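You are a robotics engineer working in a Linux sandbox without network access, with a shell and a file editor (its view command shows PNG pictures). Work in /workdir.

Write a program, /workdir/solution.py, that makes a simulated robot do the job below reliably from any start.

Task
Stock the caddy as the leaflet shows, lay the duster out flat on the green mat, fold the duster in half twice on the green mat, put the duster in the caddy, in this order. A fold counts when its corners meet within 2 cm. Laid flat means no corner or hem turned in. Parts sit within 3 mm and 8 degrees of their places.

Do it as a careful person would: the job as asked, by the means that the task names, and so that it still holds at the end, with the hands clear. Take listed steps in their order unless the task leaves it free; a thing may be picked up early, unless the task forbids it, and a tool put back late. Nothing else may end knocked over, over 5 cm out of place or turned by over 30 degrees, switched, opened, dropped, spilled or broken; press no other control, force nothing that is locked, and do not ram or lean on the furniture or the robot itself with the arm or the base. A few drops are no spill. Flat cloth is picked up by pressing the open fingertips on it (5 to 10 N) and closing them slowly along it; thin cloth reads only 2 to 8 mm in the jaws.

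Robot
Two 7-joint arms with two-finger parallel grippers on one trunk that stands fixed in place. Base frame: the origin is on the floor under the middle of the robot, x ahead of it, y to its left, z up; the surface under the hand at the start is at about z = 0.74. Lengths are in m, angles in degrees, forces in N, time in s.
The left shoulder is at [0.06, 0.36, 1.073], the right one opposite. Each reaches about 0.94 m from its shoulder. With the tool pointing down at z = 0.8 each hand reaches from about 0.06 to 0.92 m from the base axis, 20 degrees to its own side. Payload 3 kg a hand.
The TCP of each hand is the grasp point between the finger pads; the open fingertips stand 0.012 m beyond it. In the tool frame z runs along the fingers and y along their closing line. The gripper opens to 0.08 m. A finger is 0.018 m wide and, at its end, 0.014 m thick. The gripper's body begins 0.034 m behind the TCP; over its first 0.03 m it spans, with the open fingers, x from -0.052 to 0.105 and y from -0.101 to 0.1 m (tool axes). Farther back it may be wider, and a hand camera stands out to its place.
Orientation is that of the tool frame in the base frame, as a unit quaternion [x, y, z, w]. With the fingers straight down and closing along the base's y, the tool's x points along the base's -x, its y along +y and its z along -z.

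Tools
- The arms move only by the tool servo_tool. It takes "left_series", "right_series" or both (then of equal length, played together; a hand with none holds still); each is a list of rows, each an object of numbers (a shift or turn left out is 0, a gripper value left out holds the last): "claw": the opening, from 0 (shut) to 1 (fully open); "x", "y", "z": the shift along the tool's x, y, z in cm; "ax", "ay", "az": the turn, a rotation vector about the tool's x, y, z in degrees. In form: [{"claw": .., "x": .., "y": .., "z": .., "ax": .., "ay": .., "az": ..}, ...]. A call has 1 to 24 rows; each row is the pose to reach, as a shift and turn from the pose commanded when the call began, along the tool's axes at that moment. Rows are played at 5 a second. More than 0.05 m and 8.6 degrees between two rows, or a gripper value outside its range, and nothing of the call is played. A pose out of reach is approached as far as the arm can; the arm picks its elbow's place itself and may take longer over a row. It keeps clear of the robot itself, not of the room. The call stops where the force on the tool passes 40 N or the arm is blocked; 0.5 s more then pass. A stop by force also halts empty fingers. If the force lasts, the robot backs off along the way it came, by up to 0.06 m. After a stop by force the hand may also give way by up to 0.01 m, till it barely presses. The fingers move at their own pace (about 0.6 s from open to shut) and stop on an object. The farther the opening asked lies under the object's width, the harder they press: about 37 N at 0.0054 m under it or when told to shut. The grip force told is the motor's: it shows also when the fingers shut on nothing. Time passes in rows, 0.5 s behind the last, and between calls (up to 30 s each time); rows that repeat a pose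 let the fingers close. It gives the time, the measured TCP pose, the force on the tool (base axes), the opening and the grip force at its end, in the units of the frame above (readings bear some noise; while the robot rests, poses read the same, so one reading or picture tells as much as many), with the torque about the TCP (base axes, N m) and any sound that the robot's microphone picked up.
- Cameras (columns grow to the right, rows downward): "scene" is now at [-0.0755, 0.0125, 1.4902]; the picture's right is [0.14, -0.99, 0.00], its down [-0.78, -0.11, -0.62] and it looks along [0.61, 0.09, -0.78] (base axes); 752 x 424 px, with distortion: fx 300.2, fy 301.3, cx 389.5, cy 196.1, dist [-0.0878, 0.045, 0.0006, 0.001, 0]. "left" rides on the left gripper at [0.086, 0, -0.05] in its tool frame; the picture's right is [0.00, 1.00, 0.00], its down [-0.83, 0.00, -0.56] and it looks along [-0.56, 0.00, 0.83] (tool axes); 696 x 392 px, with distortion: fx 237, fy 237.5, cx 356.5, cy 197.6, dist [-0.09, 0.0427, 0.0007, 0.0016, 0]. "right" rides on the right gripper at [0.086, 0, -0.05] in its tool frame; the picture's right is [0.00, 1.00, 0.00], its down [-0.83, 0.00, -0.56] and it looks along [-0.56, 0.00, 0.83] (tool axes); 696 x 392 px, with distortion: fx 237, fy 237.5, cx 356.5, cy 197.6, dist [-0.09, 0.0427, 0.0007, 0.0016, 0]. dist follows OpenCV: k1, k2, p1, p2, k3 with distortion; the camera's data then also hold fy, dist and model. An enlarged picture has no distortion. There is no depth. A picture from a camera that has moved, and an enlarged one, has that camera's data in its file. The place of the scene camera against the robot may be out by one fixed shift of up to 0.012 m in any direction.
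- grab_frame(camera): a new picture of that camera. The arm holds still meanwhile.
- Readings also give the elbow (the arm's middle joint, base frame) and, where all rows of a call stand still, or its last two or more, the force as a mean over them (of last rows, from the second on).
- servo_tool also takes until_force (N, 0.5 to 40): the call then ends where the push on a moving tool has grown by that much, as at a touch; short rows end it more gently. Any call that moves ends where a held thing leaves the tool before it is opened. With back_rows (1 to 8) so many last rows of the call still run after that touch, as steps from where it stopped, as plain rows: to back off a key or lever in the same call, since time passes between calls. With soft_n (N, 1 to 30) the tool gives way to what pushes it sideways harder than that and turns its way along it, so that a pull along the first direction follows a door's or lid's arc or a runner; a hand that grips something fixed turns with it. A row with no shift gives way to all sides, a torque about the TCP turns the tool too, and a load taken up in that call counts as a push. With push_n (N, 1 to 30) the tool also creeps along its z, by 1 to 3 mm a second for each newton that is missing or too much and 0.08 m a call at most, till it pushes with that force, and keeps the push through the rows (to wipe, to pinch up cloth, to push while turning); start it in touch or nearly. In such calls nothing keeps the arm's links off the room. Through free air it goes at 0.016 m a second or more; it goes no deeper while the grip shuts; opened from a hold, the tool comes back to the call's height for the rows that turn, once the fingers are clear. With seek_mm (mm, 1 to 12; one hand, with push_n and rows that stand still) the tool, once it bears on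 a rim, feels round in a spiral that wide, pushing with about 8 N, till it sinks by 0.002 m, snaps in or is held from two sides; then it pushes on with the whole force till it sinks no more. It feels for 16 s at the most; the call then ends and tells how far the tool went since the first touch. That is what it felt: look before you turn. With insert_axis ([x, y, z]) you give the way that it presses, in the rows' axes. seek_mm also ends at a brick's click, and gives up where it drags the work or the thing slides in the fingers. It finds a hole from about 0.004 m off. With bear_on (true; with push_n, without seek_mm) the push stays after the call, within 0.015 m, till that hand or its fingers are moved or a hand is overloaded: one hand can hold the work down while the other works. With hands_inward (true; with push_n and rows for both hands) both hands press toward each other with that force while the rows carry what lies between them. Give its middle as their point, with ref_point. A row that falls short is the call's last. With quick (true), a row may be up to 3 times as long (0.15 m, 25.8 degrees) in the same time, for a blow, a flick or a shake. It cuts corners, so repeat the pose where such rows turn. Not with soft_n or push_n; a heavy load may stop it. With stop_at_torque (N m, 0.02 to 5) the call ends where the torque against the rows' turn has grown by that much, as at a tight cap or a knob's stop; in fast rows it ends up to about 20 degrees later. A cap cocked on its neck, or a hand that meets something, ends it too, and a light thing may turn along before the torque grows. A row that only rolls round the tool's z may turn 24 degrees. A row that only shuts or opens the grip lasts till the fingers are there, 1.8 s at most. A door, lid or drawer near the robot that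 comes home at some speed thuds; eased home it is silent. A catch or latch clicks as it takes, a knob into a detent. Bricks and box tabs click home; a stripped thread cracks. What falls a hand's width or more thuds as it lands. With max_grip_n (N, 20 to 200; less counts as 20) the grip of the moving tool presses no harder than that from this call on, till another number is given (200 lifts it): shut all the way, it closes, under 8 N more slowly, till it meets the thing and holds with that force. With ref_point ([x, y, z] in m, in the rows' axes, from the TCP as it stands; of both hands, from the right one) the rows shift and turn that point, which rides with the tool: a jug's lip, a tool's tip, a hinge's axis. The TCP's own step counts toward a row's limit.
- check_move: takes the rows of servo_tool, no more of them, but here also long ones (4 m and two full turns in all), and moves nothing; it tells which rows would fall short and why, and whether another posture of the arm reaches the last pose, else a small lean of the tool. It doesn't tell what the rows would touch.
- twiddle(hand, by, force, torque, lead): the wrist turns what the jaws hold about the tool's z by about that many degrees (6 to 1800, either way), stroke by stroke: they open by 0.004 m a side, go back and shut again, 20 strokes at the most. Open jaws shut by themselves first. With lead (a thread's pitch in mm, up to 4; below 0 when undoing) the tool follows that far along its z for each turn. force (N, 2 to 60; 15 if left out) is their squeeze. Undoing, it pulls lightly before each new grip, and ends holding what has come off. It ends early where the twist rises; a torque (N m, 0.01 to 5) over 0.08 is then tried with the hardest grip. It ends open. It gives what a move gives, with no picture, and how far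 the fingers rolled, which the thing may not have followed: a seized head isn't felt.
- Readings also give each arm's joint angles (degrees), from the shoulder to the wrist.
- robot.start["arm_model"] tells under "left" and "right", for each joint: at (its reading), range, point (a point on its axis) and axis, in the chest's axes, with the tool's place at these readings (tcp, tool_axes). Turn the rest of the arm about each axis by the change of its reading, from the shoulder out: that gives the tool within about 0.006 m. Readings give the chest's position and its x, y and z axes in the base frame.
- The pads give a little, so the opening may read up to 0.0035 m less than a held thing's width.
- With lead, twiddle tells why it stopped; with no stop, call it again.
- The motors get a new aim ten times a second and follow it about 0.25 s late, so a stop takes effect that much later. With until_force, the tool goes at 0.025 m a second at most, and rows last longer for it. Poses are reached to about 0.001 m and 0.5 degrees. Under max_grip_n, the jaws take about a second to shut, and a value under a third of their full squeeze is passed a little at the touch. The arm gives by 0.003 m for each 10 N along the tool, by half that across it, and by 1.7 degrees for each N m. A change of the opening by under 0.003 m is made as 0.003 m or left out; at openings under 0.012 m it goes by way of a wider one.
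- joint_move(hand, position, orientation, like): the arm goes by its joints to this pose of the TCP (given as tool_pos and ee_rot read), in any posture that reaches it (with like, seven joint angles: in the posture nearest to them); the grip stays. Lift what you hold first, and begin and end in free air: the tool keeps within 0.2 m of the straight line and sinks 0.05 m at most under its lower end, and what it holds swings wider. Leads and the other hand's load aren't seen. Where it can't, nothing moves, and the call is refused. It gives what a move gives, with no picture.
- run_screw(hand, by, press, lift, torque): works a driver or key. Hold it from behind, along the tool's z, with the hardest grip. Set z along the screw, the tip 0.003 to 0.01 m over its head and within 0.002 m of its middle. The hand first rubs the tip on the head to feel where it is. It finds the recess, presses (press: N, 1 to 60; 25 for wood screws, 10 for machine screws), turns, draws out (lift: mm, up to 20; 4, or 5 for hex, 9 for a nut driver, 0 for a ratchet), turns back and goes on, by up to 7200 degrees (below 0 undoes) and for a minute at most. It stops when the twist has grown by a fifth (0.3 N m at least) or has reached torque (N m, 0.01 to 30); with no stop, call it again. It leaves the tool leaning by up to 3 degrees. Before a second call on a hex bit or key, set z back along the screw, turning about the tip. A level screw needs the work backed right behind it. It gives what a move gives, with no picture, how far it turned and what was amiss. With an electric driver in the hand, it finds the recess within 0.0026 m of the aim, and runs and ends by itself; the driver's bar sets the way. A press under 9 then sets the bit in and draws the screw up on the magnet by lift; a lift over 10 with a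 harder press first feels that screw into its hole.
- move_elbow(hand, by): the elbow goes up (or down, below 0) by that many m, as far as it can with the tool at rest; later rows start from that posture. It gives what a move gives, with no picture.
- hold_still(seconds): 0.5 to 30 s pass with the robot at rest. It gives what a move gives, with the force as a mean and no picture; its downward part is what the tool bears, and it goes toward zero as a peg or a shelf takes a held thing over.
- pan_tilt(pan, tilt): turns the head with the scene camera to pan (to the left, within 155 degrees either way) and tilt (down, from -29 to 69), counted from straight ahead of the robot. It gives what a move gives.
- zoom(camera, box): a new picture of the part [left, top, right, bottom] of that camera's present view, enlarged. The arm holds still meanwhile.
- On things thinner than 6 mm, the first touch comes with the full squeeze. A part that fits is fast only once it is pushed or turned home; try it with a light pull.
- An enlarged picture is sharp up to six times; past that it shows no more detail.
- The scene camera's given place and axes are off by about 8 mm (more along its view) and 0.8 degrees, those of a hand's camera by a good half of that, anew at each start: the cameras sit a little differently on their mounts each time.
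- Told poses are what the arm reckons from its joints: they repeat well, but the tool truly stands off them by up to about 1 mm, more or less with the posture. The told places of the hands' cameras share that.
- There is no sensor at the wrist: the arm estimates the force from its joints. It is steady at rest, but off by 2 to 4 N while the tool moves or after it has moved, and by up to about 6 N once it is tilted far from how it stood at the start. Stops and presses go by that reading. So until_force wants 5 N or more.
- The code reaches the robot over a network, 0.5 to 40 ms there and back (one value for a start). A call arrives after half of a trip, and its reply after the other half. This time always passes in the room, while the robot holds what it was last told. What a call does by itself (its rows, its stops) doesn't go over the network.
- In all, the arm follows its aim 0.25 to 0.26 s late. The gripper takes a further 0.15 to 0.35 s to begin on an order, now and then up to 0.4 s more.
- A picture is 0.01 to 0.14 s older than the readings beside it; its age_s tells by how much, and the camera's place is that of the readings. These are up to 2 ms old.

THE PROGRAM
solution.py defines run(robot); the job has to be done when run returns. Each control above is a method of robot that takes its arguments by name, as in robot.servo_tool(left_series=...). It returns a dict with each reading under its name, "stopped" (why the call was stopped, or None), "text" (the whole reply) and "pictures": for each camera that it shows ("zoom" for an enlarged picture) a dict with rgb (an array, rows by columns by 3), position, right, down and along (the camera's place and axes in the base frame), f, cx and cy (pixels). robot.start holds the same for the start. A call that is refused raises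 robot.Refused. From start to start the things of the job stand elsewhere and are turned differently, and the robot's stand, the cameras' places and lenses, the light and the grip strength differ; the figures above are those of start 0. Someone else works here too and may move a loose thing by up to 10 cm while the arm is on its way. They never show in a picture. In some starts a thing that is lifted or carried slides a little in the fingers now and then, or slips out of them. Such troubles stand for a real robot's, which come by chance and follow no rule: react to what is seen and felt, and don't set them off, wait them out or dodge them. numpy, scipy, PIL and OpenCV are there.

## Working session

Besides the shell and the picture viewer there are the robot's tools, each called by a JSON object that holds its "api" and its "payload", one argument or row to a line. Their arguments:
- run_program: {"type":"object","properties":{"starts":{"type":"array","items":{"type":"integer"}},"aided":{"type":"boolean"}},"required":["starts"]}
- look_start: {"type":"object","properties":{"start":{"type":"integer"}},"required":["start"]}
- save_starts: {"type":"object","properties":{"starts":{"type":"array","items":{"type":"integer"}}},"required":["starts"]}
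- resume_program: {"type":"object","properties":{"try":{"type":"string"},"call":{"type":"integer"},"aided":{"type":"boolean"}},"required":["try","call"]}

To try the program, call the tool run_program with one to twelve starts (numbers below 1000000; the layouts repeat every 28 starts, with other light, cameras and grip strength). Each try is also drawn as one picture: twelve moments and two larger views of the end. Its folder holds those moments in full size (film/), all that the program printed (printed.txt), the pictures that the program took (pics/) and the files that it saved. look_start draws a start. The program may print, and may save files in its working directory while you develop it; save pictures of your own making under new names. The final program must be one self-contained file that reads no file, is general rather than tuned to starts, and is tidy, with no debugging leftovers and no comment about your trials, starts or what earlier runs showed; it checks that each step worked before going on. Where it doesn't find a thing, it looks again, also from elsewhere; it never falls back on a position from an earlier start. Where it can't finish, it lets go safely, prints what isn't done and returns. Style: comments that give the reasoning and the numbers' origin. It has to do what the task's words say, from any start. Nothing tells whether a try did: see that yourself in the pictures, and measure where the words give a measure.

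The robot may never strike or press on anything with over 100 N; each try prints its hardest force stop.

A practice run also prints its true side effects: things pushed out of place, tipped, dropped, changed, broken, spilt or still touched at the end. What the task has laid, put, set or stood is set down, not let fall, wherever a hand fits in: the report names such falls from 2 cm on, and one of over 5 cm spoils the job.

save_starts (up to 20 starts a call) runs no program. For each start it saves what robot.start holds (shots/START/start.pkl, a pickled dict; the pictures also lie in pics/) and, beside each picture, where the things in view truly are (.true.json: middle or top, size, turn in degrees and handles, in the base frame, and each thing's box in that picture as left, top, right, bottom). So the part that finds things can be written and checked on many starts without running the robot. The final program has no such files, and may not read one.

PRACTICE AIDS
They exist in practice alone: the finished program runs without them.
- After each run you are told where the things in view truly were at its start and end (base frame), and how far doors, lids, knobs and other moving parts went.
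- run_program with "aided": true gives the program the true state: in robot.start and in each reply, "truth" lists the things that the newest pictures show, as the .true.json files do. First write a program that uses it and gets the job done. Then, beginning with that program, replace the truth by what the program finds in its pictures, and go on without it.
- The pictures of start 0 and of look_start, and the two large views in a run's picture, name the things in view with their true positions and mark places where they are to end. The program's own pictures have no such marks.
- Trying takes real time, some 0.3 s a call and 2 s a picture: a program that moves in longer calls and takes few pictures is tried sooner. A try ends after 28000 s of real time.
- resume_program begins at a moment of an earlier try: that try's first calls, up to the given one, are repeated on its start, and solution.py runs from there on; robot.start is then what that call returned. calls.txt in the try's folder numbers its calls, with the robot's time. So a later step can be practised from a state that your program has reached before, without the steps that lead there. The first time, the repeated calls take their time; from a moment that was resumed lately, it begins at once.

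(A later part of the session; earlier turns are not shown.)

View /workdir/view/m.png

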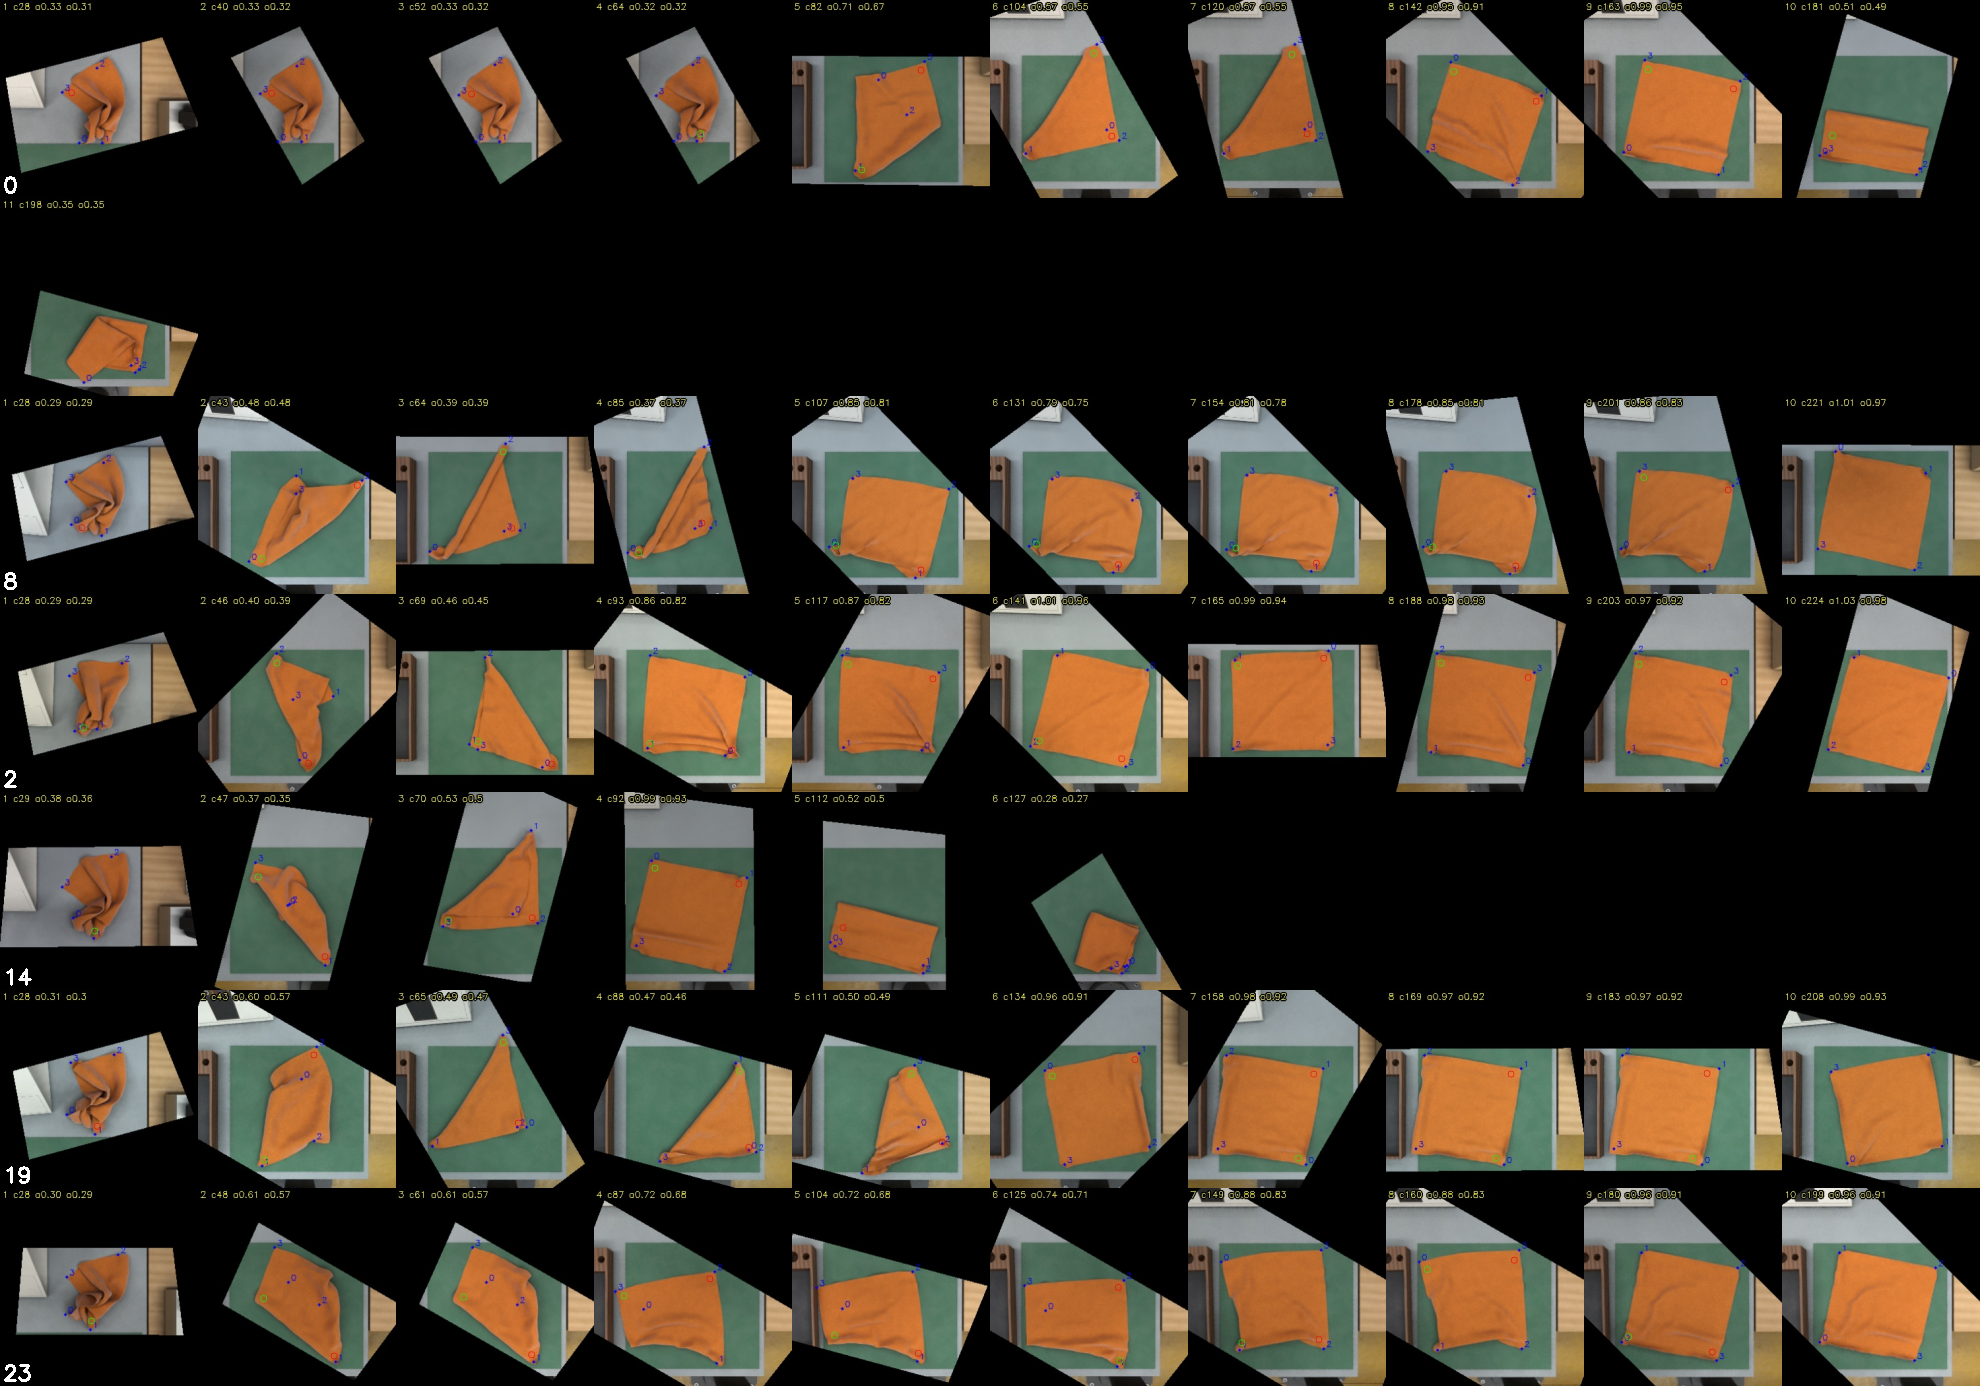

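```bash
cd /workdir && for n in 23 8; do echo == $n; grep -v "tips\|pinch .* True" runs/032_start$n/log.txt | cut -c1-260 | sed 's/; the commanded pose now.*\[(/ [(/'; done
```

```text
== 23
fine [0.4363 0.215  0.74  ] -0.11299261017273299 [ 0.0004  0.0025 -0.0045 -0.0006  0.0011 -0.0013]
leaflet [0.3308 0.29   0.1232]
second [-0.0021  0.0048  0.0026  0.0011  0.0012  0.002 ]
  48.6 call 28 LOOK area 0.300 mid [277. -59.] sides [ 21. 204.  72. 209.] short [54. 64. 61. 12.] real 79
        truth open 0.29 top 0.062 [[207, 25, 1], [168, -38, 7], [359, -108, 1], [302, 23, 2]] gaps [74, 202, 203, 95, 146, 142]
        plan 1 span 0.000->0.000 KITE cost 0.0 (210, [0.0, -0.02], 0.2) cpu 2.4
  74.8 call 36 take True [('left', [191.0, -40.0], 'slide', 2.1)]
        let go  [('left', 2.1, [-130.0, -95.0, 21.0])]
        joint_move left [-160.4, 74.4, 121.5, 136.3, -55.9, 98.6, 47.9] -> [-63.3, -26.8, -1.6, 141.8, -0.6, 65.3, 0.3] None
 112.0 call 48 LOOK area 0.606 mid [ 13. -16.] sides [147. 221. 146. 264.] short [  9. 104.  39.  46.] real 202
        truth open 0.57 top 0.038 [[61, 20, 3], [-141, -99, 3], [4, -57, 3], [149, 55, 5]] gaps [234, 95, 150, 94, 328, 183]
        plan 2 span 0.291->0.323 TRI cost 10.9 (180, [0.04, 0.04], 1.0) cpu 4.2
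        plan 2 span 0.231->0.323 SQUARE cost 6.2 (168, [0.0, 0.009], 0.1) cpu 5.0
   call 50 servo_tool | right hand out of reach, approached as far as the arm can: row 6 (row 6: the arm would meet the other arm; short by 0.014 m and 8.0 degrees) [('right', [8.0, -53.0, 306.0], [1.0, -0.0, 1.0])]
   call 51 servo_tool | right hand out of reach, approached as far as the arm can: row 1 (row 1: the arm would meet the other arm; short by 0.006 m and 3.0 degrees) [('right', [7.0, -52.0, 306.0], [1.0, -1.0, 1.0])]
   call 52 servo_tool | right hand out of reach, approached as far as the arm can: row 1 (row 1: the arm would meet the other arm; short by 0.006 m and 3.0 degrees) [('right', [7.0, -52.0, 306.0], [1.0, -1.0, 1.0])]
   call 53 servo_tool | right hand out of reach, approached as far as the arm can: row 1 (row 1: the arm would meet the other arm; short by 0.006 m and 3.0 degrees) [('right', [7.0, -52.0, 306.0], [1.0, -1.0, 1.0])]
   call 54 servo_tool | right hand out of reach, approached as far as the arm can: row 1 (row 1: the arm would meet the other arm; short by 0.006 m and 3.0 degrees) [('right', [7.0, -52.0, 306.0], [1.0, -1.0, 1.0])]
   call 55 servo_tool | right hand out of reach, approached as far as the arm can: row 1 (row 1: the arm would meet the other arm; short by 0.006 m and 3.0 degrees) [('right', [7.0, -52.0, 306.0], [1.0, -1.0, 1.0])]
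   call 56 servo_tool | right hand out of reach, approached as far as the arm can: row 4 (row 4: the arm would meet the other arm; short by 0.017 m and 7.0 degrees) [('left', [37.0, 124.0, 118.0], [2.0, 1.0, 0.0]), ('right', [-16.0, -60.0, 271.0], [1.0, 1.0, 1
 134.6 call 56 take False [('left', [22.0, 84.0], 'slide', 30.1), ('right', [-125.0, -95.0], 'slide', 30.5)]
        joint_move left [-155.1, 81.4, 122.8, 135.2, -59.7, 105.9, 52.1] -> [-63.6, -27.5, -1.1, 141.8, -0.7, 65.7, 1.1] None
 147.8 call 61 LOOK area 0.607 mid [ 14. -16.] sides [153. 217. 144. 265.] short [  8. 106.  39.  45.] real 267
        truth open 0.57 top 0.038 [[61, 20, 3], [-141, -99, 3], [4, -57, 3], [149, 55, 5]] gaps [234, 95, 150, 94, 328, 183]
        plan 2 span 0.281->0.323 TRI cost 10.9 (180, [0.04, 0.04], 1.0) cpu 3.2
        plan 2 span 0.194->0.323 SQUARE cost 7.4 (168, [0.0, 0.009], 0.1) cpu 4.3
        plan 2 span 0.224->0.323 SQUARE cost 6.2 (168, [0.0, 0.009], 0.1) cpu 4.7
   call 63 servo_tool | right hand out of reach, approached as far as the arm can: row 6 (row 6: the arm would meet the other arm; short by 0.008 m and 4.0 degrees) [('right', [11.0, -49.0, 316.0], [-0.0, 0.0, 1.0])]
   call 64 servo_tool | right hand out of reach, approached as far as the arm can: row 1 (row 1: the arm would meet the other arm; short by 0.007 m and 4.0 degrees) [('right', [11.0, -49.0, 316.0], [-0.0, 0.0, 1.0])]
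   call 65 servo_tool | right hand out of reach, approached as far as the arm can: row 1 (row 1: the arm would meet the other arm; short by 0.006 m and 4.0 degrees) [('right', [11.0, -49.0, 316.0], [-0.0, 0.0, 1.0])]
   call 66 servo_tool | right hand out of reach, approached as far as the arm can: row 1 (row 1: the arm would meet the other arm; short by 0.006 m and 4.0 degrees) [('right', [11.0, -49.0, 316.0], [-0.0, 0.0, 1.0])]
   call 67 servo_tool | right hand out of reach, approached as far as the arm can: row 1 (row 1: the arm would meet the other arm; short by 0.006 m and 4.0 degrees) [('right', [11.0, -49.0, 316.0], [-0.0, 0.0, 1.0])]
   call 68 servo_tool | right hand out of reach, approached as far as the arm can: row 1 (row 1: the arm would meet the other arm; short by 0.006 m and 4.0 degrees) [('right', [11.0, -49.0, 316.0], [-0.0, 0.0, 1.0])]
 191.5 call 76 take True [('left', [24.0, 79.0], 'slide', 2.3), ('right', [-120.0, -93.0], 'slide', 8.3)]
   call 79 servo_tool | stopped in row 12 (left hand): the force on the tool changed by as much as was asked [('left', [199.0, 103.0, 309.0], [1.0, -3.0, -3.0]), ('right', [143.0, -158.0, 310.0]
        let go span 0.222 [('left', 2.3, [-79.0, 140.0, 18.0]), ('right', 2.4, [-125.0, -77.0, 17.0])]
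   call 83 servo_tool | stopped in row 4 (left hand): the arm was blocked (arm near the other arm); the commanded pose is now the measured one [('left', [-105.0, 143.0, 80.0], [2.0, 2.0, -1.0]), ('right', [-150.0, -71.0, 81.0], [2.0, -1.0, 2.0])]
 222.6 call 87 LOOK area 0.715 mid [-20.  43.] sides [237. 255. 144. 235.] short [18.  2. 16. 83.] real 454
        truth open 0.68 top 0.022 [[-8, 124, 3], [-144, -60, 5], [88, -56, 3], [37, 196, 3]] gaps [229, 203, 232, 84, 314, 256]
        plan 2 span 0.201->0.323 SQUARE cost 7.6 (168, [0.0, 0.009], 0.1) cpu 4.3
        plan 2 span 0.221->0.323 SQUARE cost 6.5 (168, [0.0, 0.009], 0.1) cpu 4.9
   call 91 servo_tool | stopped in row 3 (left hand): the force on the tool passed its limit at 40 N (the readings are from after the stop); the commanded pose is now the mea [('left', [24.0, 187.0, 43.0], [1.0, 1.0, 0.0]), ('right', [84.0, -53.0, 41.0], [1.0,
   call 95 servo_tool | stopped in row 2 (left hand): the force on the tool changed by as much as was asked [('left', [24.0, 187.0, 43.0], [1.0, 2.0, 2.0])]
        pinch left False w 0.0 z 42.4 F [0. 5. 6.] open 28
        let go span 0.223 [('right', 1.8, [70.0, -43.0, 16.0]), ('left', 0.0, [28.0, 175.0, 42.0])]
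 259.7 call 100 take False [('right', [71.0, -43.0], 'slide', 29.8), ('left', [27.0, 174.0], 'slide', 30.0)]
 266.2 call 104 LOOK area 0.723 mid [-16.  40.] sides [232. 246. 146. 244.] short [12.  9. 13. 80.] real 556
        truth open 0.68 top 0.022 [[-7, 123, 3], [-139, -67, 4], [87, -56, 3], [48, 187, 2]] gaps [231, 201, 226, 84, 316, 245]
        plan 2 span 0.186->0.323 SQUARE cost 9.5 (168, [0.0, 0.009], 0.1) cpu 3.6
        plan 2 span 0.218->0.323 SQUARE cost 6.2 (168, [0.0, 0.009], 0.1) cpu 4.4
 299.2 call 114 take True [('right', [-118.0, -70.0], 'slide', 2.2), ('left', [-72.0, 143.0], 'slide', 8.6)]
   call 117 servo_tool | stopped in row 10 (left hand): the force on the tool changed by as much as was asked [('left', [198.0, 95.0, 309.0], [1.0, 1.0, -1.0]), ('right', [145.0, -151.0, 310.0],
        let go span 0.220 [('right', 2.1, [-125.0, -80.0, 16.0]), ('left', 8.5, [-81.0, 136.0, 18.0])]
   call 121 servo_tool | stopped in row 3 (left hand): the arm was blocked (arm near the other arm); the commanded pose is now the measured one [('left', [-105.0, 143.0, 55.0], [0.0, 2.0, -1.0]), ('right', [-151.0, -70.0, 54.0], [-1.0, 1.0, 2.0])]
 326.3 call 125 LOOK area 0.743 mid [-27.  24.] sides [224. 251. 151. 249.] short [18.  8. 10. 69.] real 746
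        truth open 0.71 top 0.021 [[-11, 109, 3], [-153, -73, 3], [66, -89, 3], [52, 162, 4]] gaps [231, 212, 219, 82, 312, 251]
        plan 2 span 0.186->0.323 SQUARE cost 6.8 (180, [0.027, 0.018], 0.6) cpu 4.4
 372.1 call 138 take True [('left', [-136.0, -77.0], 'slide', 8.5), ('right', [50.0, -74.0], 'slide', 1.5)]
   call 139 servo_tool | left hand out of reach, approached as far as the arm can: row 20 (row 20: the arm would meet the other arm; short by 0.01 m and 3.0 degrees) [('left', [97.0, 70.0, 284.0], [1.0, 2.0, -2.0]), ('right', [174.0, -86.0, 285.0], [-0.0, -1.0
   call 140 servo_tool | stopped in row 22 (right hand): the force on the tool changed by as much as was asked [('left', [129.0, 103.0, 292.0], [2.0, -0.0, -3.0]), ('right', [182.0, -103.0, 293.0
        let go span 0.214 [('left', 2.3, [-76.0, 125.0, 20.0]), ('right', 1.5, [-78.0, -89.0, 17.0])]
   call 145 servo_tool | left hand out of reach, approached as far as the arm can: row 2 (row 2: joint 4 at its end (1 is at the shoulder); short by 0.019 m and 0.0 degrees) [('left', [-106.0, 124.0, 52.0], [1.0, 3.0, -1.0]), ('right', [-103.0, -88.0, 74.0], [
 407.2 call 149 LOOK area 0.884 mid [22. 20.] sides [248. 254. 231. 223.] short [11.  6. 17. 26.] real 937
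        truth open 0.83 top 0.028 [[113, 166, 3], [-111, 120, 19], [-107, -94, 5], [142, -88, 5]] gaps [229, 341, 214, 255, 327, 249]
        plan 2 span 0.196->0.220 SQUARE cost 6.0 (180, [0.027, 0.018], 0.6) cpu 4.5
   call 155 servo_tool | left hand out of reach, approached as far as the arm can: row 4 (row 4: the arm would meet the other arm; short by 0.008 m and 0.0 degrees) right hand [('left', [-105.0, 131.0, 101.0], [2.0, 3.0, -2.0]), ('right', [-96.0, -98.0, 101.0]
 434.3 call 155 take False [('left', [-90.0, 115.0], 'slide', 27.2), ('right', [-83.0, -81.0], 'slide', 27.7)]
        joint_move left [-128.9, -48.7, 52.2, 139.3, 37.2, 78.4, -32.0] -> [-63.5, -27.6, -1.3, 142.1, -0.8, 65.2, 1.0] None
 445.0 call 160 LOOK area 0.883 mid [22. 20.] sides [249. 253. 230. 223.] short [11.  6. 18. 26.] real 984
        truth open 0.83 top 0.028 [[113, 166, 3], [-111, 120, 19], [-107, -94, 5], [142, -88, 5]] gaps [229, 341, 214, 255, 327, 249]
        plan 2 span 0.222->0.220 SQUARE cost 6.7 (168, [0.0, 0.009], 0.1) cpu 4.6
 483.9 call 170 take True [('right', [118.0, -75.0], 'slide', 8.1), ('left', [94.0, 146.0], 'slide', 1.6)]
        let go span 0.218 [('right', 7.7, [-127.0, -75.0, 18.0]), ('left', 1.8, [-80.0, 137.0, 17.0])]
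   call 176 servo_tool | left hand out of reach, approached as far as the arm can: row 1 (row 1: joint 4 at its end (1 is at the shoulder); short by 0.005 m and 0.0 degrees) [('left', [-105.0, 142.0, 52.0], [1.0, 1.0, -1.0]), ('right', [-150.0, -71.0, 57.0], [
 505.2 call 180 LOOK area 0.965 mid [3. 5.] sides [242. 247. 235. 246.] short [15.  6. 13.  2.] real 1137
        truth open 0.91 top 0.015 [[-92, 154, 11], [135, 104, 3], [97, -139, 5], [-138, -86, 14]] gaps [232, 348, 246, 244, 333, 241]
        plan 2 span 0.219->0.220 SQUARE cost 7.5 (168, [0.0, 0.009], 0.1) cpu 4.8
        plan 2 span 0.214->0.220 SQUARE cost 6.2 (168, [0.0, 0.009], 0.1) cpu 4.4
   call 187 servo_tool | left hand out of reach, approached as far as the arm can: row 1 (row 1: joint 4 at its end (1 is at the shoulder); short by 0.004 m and 0.0 degrees) [('left', [-90.0, 141.0, 71.0], [1.0, 2.0, -1.0]), ('right', [-127.0, -72.0, 66.0], [2
   call 188 servo_tool | left hand out of reach, approached as far as the arm can: row 3 (row 3: the arm would meet the other arm; short by 0.004 m and 0.0 degrees) [('left', [-90.0, 141.0, 64.0], [0.0, 2.0, 0.0])]
   call 189 servo_tool | left hand out of reach, approached as far as the arm can: row 1 (row 1: the arm would meet the other arm; short by 0.003 m and 0.0 degrees) [('left', [-90.0, 140.0, 64.0], [1.0, 1.0, 0.0])]
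        pinch left False w 0.0 z 63.6 F [1. 1. 0.] open 28
        let go span 0.216 [('left', 0.0, [-90.0, 140.0, 64.0]), ('right', 27.7, [-127.0, -72.0, 66.0])]
   call 192 servo_tool | left hand out of reach, approached as far as the arm can: row 1 (row 1: joint 4 at its end (1 is at the shoulder); short by 0.008 m and 0.0 degrees) [('left', [-90.0, 140.0, 65.0], [-1.0, 2.0, -2.0]), ('right', [-128.0, -72.0, 76.0], [
   call 193 servo_tool | left hand out of reach, approached as far as the arm can: row 1 (row 1: joint 4 at its end (1 is at the shoulder); short by 0.007 m and 0.0 degrees) [('left', [-90.0, 140.0, 68.0], [0.0, 2.0, -3.0]), ('right', [-127.0, -72.0, 84.0], [0
 541.8 call 193 take False [('left', [-76.0, 137.0], 'slide', 30.0), ('right', [-114.0, -74.0], 'slide', 30.7)]
   call 194 servo_tool | left hand out of reach, approached as far as the arm can: row 2 (row 2: joint 4 at its end (1 is at the shoulder); short by 0.026 m and 1.0 degrees) [('left', [-65.0, 150.0, 76.0], [0.0, 2.0, -1.0])]
 551.0 call 199 LOOK area 0.965 mid [3. 5.] sides [241. 247. 235. 246.] short [15.  6. 13.  2.] real 1202
        truth open 0.91 top 0.015 [[-92, 154, 11], [135, 104, 3], [97, -139, 5], [-138, -86, 14]] gaps [232, 348, 246, 244, 333, 241]
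real 1202
== 8
fine [0.4363 0.0177 0.74  ] 0.11850800079345566 [ 0.0011  0.0032 -0.0013  0.0001 -0.0022  0.0002]
leaflet [0.3305 0.2833 0.1232]
second [-0.0005 -0.0005  0.0028 -0.0032 -0.0026  0.0072]
  50.3 call 28 LOOK area 0.293 mid [336. -59.] sides [193. 135. 131.  69.] short [64. 15. 48. 21.] real 84
        truth open 0.29 top 0.063 [[260, 10, 1], [233, -66, 4], [418, -72, 1], [369, 25, 8]] gaps [80, 177, 185, 110, 163, 108]
        plan 1 span 0.000->0.000 KITE cost 2.2 (150, [0.0, 0.0], 0.0) cpu 2.3
  67.6 call 34 take True [('right', [254.0, -16.0], 'tip', 0.8)]
        let go  [('right', 0.8, [-130.0, 76.0, 21.0])]
  87.8 call 43 LOOK area 0.482 mid [-6. -7.] sides [  5. 352.  31. 339.] short [ 30. 112. 105.  18.] real 178
        truth open 0.48 top 0.043 [[-119, 121, 3], [98, 1, 6], [86, -166, 13], [53, 0, 29]] gaps [247, 352, 167, 211, 50, 170]
        plan 2 span 0.304->0.323 TRI cost 1.9 (60, [0.0, -0.02], 0.2) cpu 4.4
   call 49 servo_tool | stopped in row 10 (right hand): the held thing left the tool; the commanded pose is now the measured one [('right', [74.0, -152.0, 16.0], [0.0, -1.0, 3.0])]
 122.5 call 53 take True [('right', [74.0, -152.0], 'slide', 1.5), ('left', [-110.0, 89.0], 'slide', 2.3)]
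        let go span 0.310 [('right', 1.5, [177.0, -22.0, 20.0]), ('left', 2.3, [-91.0, 133.0, 20.0])]
 150.0 call 64 LOOK area 0.391 mid [ 0. 23.] sides [ 13. 342.  31. 334.] short [145.   5.   1. 130.] real 333
        truth open 0.39 top 0.028 [[-95, 164, 16], [-41, -64, 8], [179, -27, 14], [-42, -24, 3]] gaps [233, 333, 223, 194, 40, 221]
        plan 2 span 0.194->0.323 SQUARE cost 5.6 (192, [0.0, -0.009], 1.4) cpu 5.0
        pinch left False w 0.0 z 15.8 F [1. 0. 1.] open 31
        let go span 0.194 [('right', 1.9, [-34.0, -43.0, 15.0]), ('left', 0.0, [159.0, -22.0, 16.0])]
 207.7 call 80 take False [('right', [-34.0, -43.0], 'slide', 30.0), ('left', [159.0, -21.0], 'slide', 30.0)]
 216.9 call 85 LOOK area 0.370 mid [ 5. 26.] sides [ 10. 334.  31. 327.] short [120.  11.   1. 110.] real 472
        truth open 0.37 top 0.028 [[-97, 164, 13], [-33, -47, 8], [172, -29, 5], [-35, -6, 3]] gaps [219, 330, 205, 180, 41, 208]
        plan 2 span 0.176->0.323 SQUARE cost 0.2 (168, [0.0, 0.009], 0.6) cpu 4.6
 251.0 call 96 take True [('right', [-22.0, -23.0], 'slide', 1.9), ('left', [-96.0, 137.0], 'tip', 2.3)]
   call 99 servo_tool | stopped in row 9 (left hand): the force on the tool changed by as much as was asked [('left', [193.0, 74.0, 310.0], [-2.0, -4.0, 1.0]), ('right', [149.0, -129.0, 310.0],
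        let go span 0.209 [('right', 1.9, [-122.0, -72.0, 17.0]), ('left', 2.3, [-80.0, 132.0, 17.0])]
 282.1 call 107 LOOK area 0.846 mid [-21.  -4.] sides [229. 243. 192. 249.] short [14.  6. 34. 17.] real 673
        truth open 0.81 top 0.026 [[-83, 156, 3], [-161, -62, 7], [63, -147, 3], [91, 96, 9]] gaps [232, 336, 240, 184, 297, 244]
        plan 2 span 0.223->0.220 SQUARE cost 0.2 (168, [0.0, 0.009], 0.6) cpu 4.2
   call 120 servo_tool | stopped in row 3 (right hand): the force on the tool passed its limit at 40 N (the readings are from after the stop); the commanded pose is now the me [('right', [-140.0, -74.0, 15.0], [1.0, -1.0, 1.0])]
 327.1 call 120 take True [('left', [-77.0, 139.0], 'slide', 2.3), ('right', [-140.0, -75.0], 'slide', 1.9)]
        let go span 0.221 [('left', 2.3, [-81.0, 138.0, 18.0]), ('right', 1.9, [-127.0, -78.0, 18.0])]
 352.6 call 131 LOOK area 0.790 mid [-17.  -5.] sides [205. 217. 190. 242.] short [21. 30. 27. 15.] real 844
        truth open 0.75 top 0.025 [[-81, 150, 5], [-147, -62, 6], [35, -111, 3], [90, 92, 9]] gaps [222, 286, 189, 180, 283, 210]
        plan 2 span 0.213->0.220 SQUARE cost 0.2 (168, [0.0, 0.009], 0.6) cpu 4.3
   call 142 servo_tool | stopped in row 14 (right hand): the force on the tool passed its limit at 40 N (the readings are from after the stop); the commanded pose is now the m [('right', [-125.0, -75.0, 15.0], [-3.0, -1.0, 7.0])]
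 399.9 call 143 take True [('left', [-74.0, 132.0], 'slide', 2.3), ('right', [-125.0, -75.0], 'slide', 1.9)]
        let go span 0.219 [('left', 2.3, [-79.0, 137.0, 17.0]), ('right', 1.9, [-124.0, -77.0, 16.0])]
 425.4 call 154 LOOK area 0.812 mid [-12.  -1.] sides [210. 223. 206. 240.] short [18. 24. 22.  6.] real 1020
        truth open 0.78 top 0.029 [[-90, 153, 7], [-143, -62, 8], [48, -112, 3], [99, 100, 10]] gaps [221, 298, 198, 196, 291, 217]
        plan 2 span 0.208->0.220 SQUARE cost 0.2 (168, [0.0, 0.009], 0.6) cpu 4.5
        joint_move right [-5.7, -44.3, -49.3, 139.6, -33.3, 75.8, 28.7] -> [-63.3, -27.0, -1.5, 141.7, -0.8, 65.5, 0.6] None
 469.2 call 167 take True [('left', [-84.0, 130.0], 'slide', 2.3), ('right', [-122.0, -74.0], 'slide', 1.9)]
        let go span 0.218 [('left', 2.3, [-81.0, 137.0, 17.0]), ('right', 1.9, [-124.0, -76.0, 17.0])]
 494.5 call 178 LOOK area 0.846 mid [-12.   0.] sides [213. 227. 212. 245.] short [14. 27. 20.  7.] real 1195
        truth open 0.81 top 0.023 [[-83, 155, 6], [-150, -63, 11], [46, -112, 3], [109, 98, 10]] gaps [229, 296, 202, 200, 305, 219]
        plan 2 span 0.215->0.220 SQUARE cost 0.2 (168, [0.0, 0.009], 0.6) cpu 4.3
   call 186 servo_tool | stopped in row 14 (left hand): the force on the tool passed its limit at 40 N (the readings are from after the stop); the commanded pose is now the me [('left', [-81.0, 132.0, 15.0], [0.0, -0.0, 0.0])]
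 545.2 call 190 take True [('left', [-81.0, 132.0], 'slide', 2.3), ('right', [-129.0, -77.0], 'slide', 1.9)]
        let go span 0.217 [('left', 2.3, [-79.0, 139.0, 17.0]), ('right', 1.9, [-125.0, -74.0, 18.0])]
 570.2 call 201 LOOK area 0.864 mid [-6.  9.] sides [218. 244. 218. 234.] short [20. 10. 24.  8.] real 1377
        truth open 0.83 top 0.022 [[-87, 157, 15], [-143, -56, 8], [72, -127, 14], [109, 109, 10]] gaps [220, 325, 227, 201, 301, 238]
        plan 2 span 0.216->0.220 SQUARE cost 4.3 (168, [0.0, 0.009], 0.6) cpu 4.6
 601.1 call 211 take True [('right', [62.0, -114.0], 'slide', 1.5), ('left', [94.0, 100.0], 'slide', 2.7)]
        let go span 0.221 [('right', 1.5, [-126.0, -78.0, 18.0]), ('left', 1.5, [-80.0, 138.0, 20.0])]
 626.0 call 221 LOOK area 1.014 mid [11. 14.] sides [246. 240. 254. 250.] short [ 2. 25.  2. 13.] real 1490
        truth open 0.97 top 0.018 [[159, 114, 18], [103, -115, 9], [-140, -86, 3], [-88, 160, 3]] gaps [235, 360, 245, 251, 334, 251]
real 1490
```

```bash
cd /workdir && sed -n '88,95p' runs/032_start14/calls.txt | cut -c1-150; cat dev/k3.py | head -40; for n in 2 19; do echo == $n; grep -v "tips\|pinch .* True\|plan 2" runs/032_start$n/log.txt | cut -c1-200 | sed 's/; the commanded pose now.*//' | tail -n +12; done
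```

```text
88 234.6 s servo_tool
89 235.7 s servo_tool
90 237.8 s servo_tool
91 237.8 s grab_frame
92 237.9 s zoom
93 244.8 s servo_tool
94 245.8 s servo_tool
95 248.0 s servo_tool
def closeup(rig, hand, tag):
    v = rig.look(hand); p, R = rig.pose(hand)
    z = rig.zoom(v, [p + R @ [x, y, h] for x in (-0.02, 0.025) for y in (-0.04, 0.04) for h in (-0.012, 0.014)])
    im = np.ascontiguousarray(z.rgb.astype(np.uint8)[:, :, ::-1]); s = 400 / im.shape[1]; im = cv2.resize(im, None, fx=s, fy=s, interpolation=cv2.INTER_AREA)
    cv2.putText(im, tag, (3, 14), 0, .45, (0, 0, 0), 3); cv2.putText(im, tag, (3, 14), 0, .45, (0, 255, 255), 1); CL.append(im); cv2.imwrite("c%02d.jpg" % len(CL), im)
CL = []
def run(robot):
    try:
        rig, s = cloth_resume(robot, "027_start19"); d = Duster(rig, s); d.look([0, 0])
        for kind in "ABCD":
            for k in range(4):
                K = LAST["K"][:, :2]; sh = d.shape
                tip = sh.farthest(unit(K[k] - K.mean(0))); bis = unit(K.mean(0) - K[k]); along = unit(K[k - 3] - K[k]); inward = leftward(along) * np.sign(leftward(along) @ bis)
                g = {"A": hem_grip(tip, bis), "B": hem_grip(tip, bis, 0.032, 1.5), "C": hem_grip(tip + 0.014 * along, inward, 0.02, 1.5), "D": Grip(tip + 0.028 * bis, leftward(bis), 0.036)}[kind]
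                cost, picks = d.rate([[stations(g)]]); hands = picks[0]; hand = hands[0][0]
                if cost[0] > 8: log("skip", kind, k); continue
                ok = d.take([g], hands); w = rig.opening(hand); z = rig.pose(hand)[0][2]
                if ok:
                    closeup(rig, hand, "%s%d w %.1f" % (kind, k, 1000 * w)); p, R = rig.pose(hand)
                    st = rig.glide({hand: [(p + 0.03 * UP + at(0.01 * bis, 0), R)]}, 0.05); w2 = rig.opening(hand); closeup(rig, hand, "up w %.1f" % (1000 * w2))
                    out = -g.inward if g.slide else -bis
                    rig.glide({hand: [(at(p + at(0.002 * out, 0), SKIM), R)]}, 0.05)
                    d.let_go({hand: [(at(p + at(0.028 * out, 0), SKIM), R)]})
                log("RESULT", kind, k, hand, ok, "tip-true %.1f" % (1000 * length(tip - K[k])), "w %.1f z %.1f" % (1000 * w, 1000 * z), ok and "after lift %.1f" % (1000 * w2))
                if k % 2: d.look([0, 0])
    except Unfinished as e: log("UNFINISHED", e); print(e)
    finally: dump(); log("real %.0f" % (time.time() - T0))
== 2
        let go span 0.311 [('right', 2.0, [-130.0, -134.0, 21.0]), ('left', 2.0, [139.0, 22.0, 21.0])]
 165.8 call 69 LOOK area 0.461 mid [-34. -33.] sides [ 38. 338.   5. 322.] short [122.  11.   3. 156.] real 369
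        truth open 0.45 top 0.027 [[-139, -121, 16], [-81, 65, 3], [140, 25, 18], [-94, 43, 8]] gaps [195, 314, 225, 170, 26, 234]
 197.9 call 80 take True [('right', [-130.0, -142.0], 'slide', 2.5), ('left', [-73.0, 42.0], 'slide', 2.0)]
   call 83 servo_tool | stopped in row 8 (right hand): the force on the tool changed by as much as was asked
        let go span 0.218 [('right', 2.3, [-76.0, -101.0, 19.0]), ('left', 2.0, [-76.0, 118.0, 18.0])]
        joint_move left [49.3, 50.3, -126.8, 139.0, 38.6, 79.5, -33.2] -> [-63.2, -27.2, -1.5, 141.7, -0.8, 65.8, 1.0] None
 235.4 call 93 LOOK area 0.859 mid [11.  3.] sides [202. 246. 240. 240.] short [13. 30.  5. 11.] real 553
        truth open 0.82 top 0.026 [[-109, -83, 24], [-90, 115, 3], [144, 108, 5], [90, -133, 6]] gaps [200, 317, 234, 205, 306, 246]
   call 101 servo_tool | stopped in row 7 (left hand): the force on the tool passed its limit at 40 N (the readings are from after the stop); the commanded pose is now the mea [('left', [-81.0, 108.0,
 278.4 call 105 take True [('left', [-78.0, 107.0], 'slide', 2.9), ('right', [-94.0, -100.0], 'slide', 2.3)]
        let go span 0.219 [('left', 2.2, [-79.0, 117.0, 20.0]), ('right', 2.3, [-77.0, -101.0, 17.0])]
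 306.8 call 117 LOOK area 0.867 mid [16. 12.] sides [201. 247. 238. 239.] short [18. 25.  5. 15.] real 739
        truth open 0.82 top 0.022 [[-96, -79, 22], [-88, 120, 3], [144, 122, 4], [101, -122, 6]] gaps [200, 313, 232, 202, 307, 247]
 350.7 call 129 take True [('right', [86.0, -105.0], 'slide', 1.6), ('left', [122.0, 108.0], 'slide', 1.7)]
        let go span 0.215 [('right', 1.6, [-125.0, -83.0, 18.0]), ('left', 1.7, [-80.0, 127.0, 17.0])]
        joint_move left [73.8, 34.4, -144.1, 141.2, 20.6, 68.9, -17.7] -> [-63.4, -27.4, -1.7, 142.0, -1.0, 65.3, 0.8] None
 384.4 call 141 LOOK area 1.006 mid [ 9. -6.] sides [248. 240. 243. 247.] short [12. 11. 15.  2.] real 903
        truth open 0.96 top 0.015 [[108, -149, 3], [144, 80, 14], [-86, 147, 5], [-137, -94, 3]] gaps [232, 353, 239, 251, 330, 246]
   call 149 servo_tool | stopped in row 14 (left hand): the force on the tool passed its limit at 40 N (the readings are from after the stop); the commanded pose is now the me [('left', [-71.0, 126.0,
 439.2 call 153 take True [('left', [-71.0, 126.0], 'slide', 2.0), ('right', [-116.0, -83.0], 'slide', 7.7)]
        let go span 0.219 [('left', 2.0, [-77.0, 119.0, 18.0]), ('right', 1.6, [-80.0, -100.0, 21.0])]
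 466.5 call 165 LOOK area 0.992 mid [28. 10.] sides [238. 246. 231. 255.] short [12. 11. 22.  2.] real 1097
        truth open 0.94 top 0.015 [[157, -105, 3], [133, 131, 14], [-92, 136, 3], [-82, -104, 3]] gaps [237, 346, 225, 239, 318, 240]
 503.5 call 177 take True [('right', [137.0, -93.0], 'slide', 1.7), ('left', [119.0, 125.0], 'slide', 2.0)]
        let go span 0.217 [('right', 1.7, [-124.0, -84.0, 17.0]), ('left', 2.0, [-78.0, 128.0, 17.0])]
 529.9 call 188 LOOK area 0.984 mid [ 7. 12.] sides [241. 254. 245. 245.] short [ 3. 13.  1. 16.] real 1243
        truth open 0.93 top 0.017 [[-133, -97, 9], [-100, 136, 3], [150, 121, 9], [102, -125, 10]] gaps [235, 357, 250, 236, 330, 250]
        pinch right False w 0.6 z 15.7 F [0. 2. 4.] open 28
        let go span 0.224 [('right', 0.6, [90.0, -109.0, 16.0]), ('left', 27.7, [141.0, 109.0, 34.0])]
 556.6 call 198 take False [('right', [89.0, -109.0], 'slide', 29.6), ('left', [126.0, 111.0], 'slide', 30.7)]
 565.3 call 203 LOOK area 0.971 mid [ 6. 13.] sides [232. 251. 245. 245.] short [ 3. 20.  1. 16.] real 1302
        truth open 0.92 top 0.017 [[-133, -97, 9], [-100, 136, 3], [149, 119, 10], [94, -123, 12]] gaps [235, 355, 249, 228, 323, 248]
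 598.5 call 213 take True [('right', [78.0, -104.0], 'slide', 1.7), ('left', [122.0, 111.0], 'slide', 6.5)]
        let go span 0.214 [('right', 1.7, [-126.0, -83.0, 19.0]), ('left', 2.2, [-79.0, 126.0, 19.0])]
 625.3 call 224 LOOK area 1.030 mid [ -1. -17.] sides [247. 253. 245. 245.] short [12.  4. 11.  4.] real 1417
        truth open 0.98 top 0.016 [[88, -173, 6], [140, 67, 16], [-93, 133, 8], [-149, -105, 3]] gaps [245, 355, 242, 246, 336, 244]
real 1417
== 19
        let go span 0.306 [('right', 1.7, [176.0, -21.0, 20.0]), ('left', 2.2, [-89.0, 132.0, 20.0])]
 144.1 call 65 LOOK area 0.488 mid [ 9. 19.] sides [243. 339. 117. 134.] short [164.   2.   4. 114.] real 314
        truth open 0.47 top 0.021 [[-48, -81, 3], [-95, 157, 16], [-47, -57, 3], [186, -21, 14]] gaps [243, 24, 219, 242, 332, 236]
 178.3 call 76 take True [('right', [-37.0, -60.0], 'slide', 1.9), ('left', [167.0, -21.0], 'slide', 1.7)]
   call 79 servo_tool | stopped in row 6 (left hand): the force on the tool changed by as much as was asked
        let go span 0.217 [('right', 1.9, [-80.0, -137.0, 19.0]), ('left', 1.7, [-126.0, 75.0, 18.0])]
        joint_move left [-159.8, 75.0, 122.1, 136.1, -56.2, 99.9, 48.7] -> [-63.2, -27.5, -1.6, 142.0, -0.9, 65.3, 1.0] None
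 211.4 call 88 LOOK area 0.473 mid [-45. -67.] sides [228. 304.  22. 244.] short [  4.  11. 201.  12.] real 470
        truth open 0.46 top 0.025 [[-106, -142, 24], [115, -109, 3], [-111, -160, 4], [-134, 82, 11]] gaps [224, 27, 230, 226, 313, 243]
 249.2 call 100 take True [('right', [-97.0, -141.0], 'slide', 1.7), ('left', [95.0, -117.0], 'slide', 2.4)]
   call 103 servo_tool | stopped in row 5 (left hand): the force on the tool changed by as much as was asked
        let go span 0.206 [('right', 1.7, [-81.0, -132.0, 18.0]), ('left', 2.2, [-123.0, 69.0, 18.0])]
 277.1 call 111 LOOK area 0.504 mid [-38. -40.] sides [221.  72. 251. 232.] short [  4.  13. 154.  15.] real 677
        truth open 0.49 top 0.031 [[-48, -70, 3], [-164, 73, 8], [-88, -131, 22], [109, -61, 3]] gaps [184, 75, 218, 157, 303, 210]
 313.2 call 123 take True [('right', [-84.0, -129.0], 'slide', 2.2), ('left', [87.0, -50.0], 'slide', 1.9)]
   call 126 servo_tool | stopped in row 6 (left hand): the force on the tool changed by as much as was asked
        let go span 0.201 [('right', 2.2, [-81.0, -131.0, 19.0]), ('left', 1.9, [-123.0, 66.0, 18.0])]
 341.0 call 134 LOOK area 0.959 mid [ -1. -23.] sides [252. 244. 241. 225.] short [24.  6. 11. 11.] real 836
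        truth open 0.91 top 0.021 [[95, 111, 3], [140, -127, 9], [-98, -154, 5], [-142, 61, 11]] gaps [242, 328, 238, 242, 338, 219]
   call 135 servo_tool | right hand out of reach, approached as far as the arm can: row 20 (row 20: the arm would meet the other arm; short by 0.032 m and 0.0 degrees) [('right', [149.0, -166.0, 299.0
 391.5 call 147 take True [('right', [124.0, -115.0], 'slide', 1.7), ('left', [83.0, 93.0], 'slide', 8.2)]
   call 151 servo_tool | left hand out of reach, approached as far as the arm can: row 19 (row 19: the arm would meet the other arm; short by 0.012 m and 0.0 degrees) [('left', [-113.0, -8.0, 63.0], [
        let go span 0.218 [('right', 1.7, [98.0, -63.0, 53.0]), ('left', 1.9, [-113.0, -8.0, 63.0])]
   call 154 servo_tool | left hand out of reach, approached as far as the arm can: row 2 (row 2: the arm would meet the other arm; short by 0.02 m and 0.0 degrees) [('left', [-136.0, -104.0, 55.0], [-
 419.7 call 158 LOOK area 0.975 mid [-0. 52.] sides [247. 248. 252. 235.] short [12.  8.  7.  8.] real 994
        truth open 0.92 top 0.017 [[-143, -49, 4], [101, -93, 3], [134, 152, 6], [-102, 174, 10]] gaps [247, 342, 247, 226, 335, 236]
   call 162 servo_tool | left hand out of reach, approached as far as the arm can: row 4 (row 4: the arm would meet the other arm; short by 0.008 m and 0.0 degrees) [('left', [-135.0, -41.0, 95.0], [0
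 437.6 call 162 take False [('left', [-123.0, -29.0], 'slide', 27.8), ('right', [88.0, -68.0], 'slide', 29.5)]
   call 163 servo_tool | left hand out of reach, approached as far as the arm can: row 1 (row 1: the arm would meet the other arm; short by 0.012 m and 1.0 degrees) [('left', [-129.0, -35.0, 97.0], [-
        joint_move left [-7.7, -43.3, -47.8, 139.9, -32.1, 74.9, 27.8] -> [-63.2, -27.6, -1.4, 141.9, -1.2, 65.4, 1.0] None
 452.3 call 169 LOOK area 0.969 mid [-2. 49.] sides [247. 246. 250. 236.] short [11.  7.  7.  5.] real 1042
        truth open 0.92 top 0.017 [[-143, -49, 4], [101, -93, 3], [134, 152, 6], [-102, 174, 10]] gaps [247, 342, 247, 226, 335, 236]
   call 176 servo_tool | left hand out of reach, approached as far as the arm can: row 4 (row 4: the arm would meet the other arm; short by 0.007 m and 0.0 degrees) [('left', [-136.0, -42.0, 94.0], [-
 481.4 call 176 take False [('left', [-124.0, -28.0], 'slide', 31.7), ('right', [88.0, -65.0], 'slide', 32.4)]
   call 177 servo_tool | left hand out of reach, approached as far as the arm can: row 1 (row 1: the arm would meet the other arm; short by 0.012 m and 1.0 degrees) [('left', [-129.0, -36.0, 96.0], [-
 492.3 call 183 LOOK area 0.968 mid [-1. 49.] sides [248. 246. 250. 236.] short [12.  7.  7.  4.] real 1101
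        truth open 0.92 top 0.017 [[-143, -49, 4], [101, -93, 3], [134, 152, 6], [-102, 174, 10]] gaps [247, 342, 247, 226, 335, 236]
 538.5 call 197 take True [('left', [-124.0, -23.0], 'slide', 2.2), ('right', [89.0, -61.0], 'slide', 2.4)]
        let go span 0.219 [('left', 2.2, [-125.0, 76.0, 18.0]), ('right', 2.2, [-81.0, -139.0, 19.0])]
 563.1 call 208 LOOK area 0.991 mid [ -3. -19.] sides [237. 249. 241. 246.] short [14.  8.  6.  8.] real 1255
        truth open 0.93 top 0.017 [[-139, 84, 3], [-96, -155, 4], [136, -120, 8], [93, 126, 3]] gaps [243, 341, 233, 234, 338, 249]
real 1255
```

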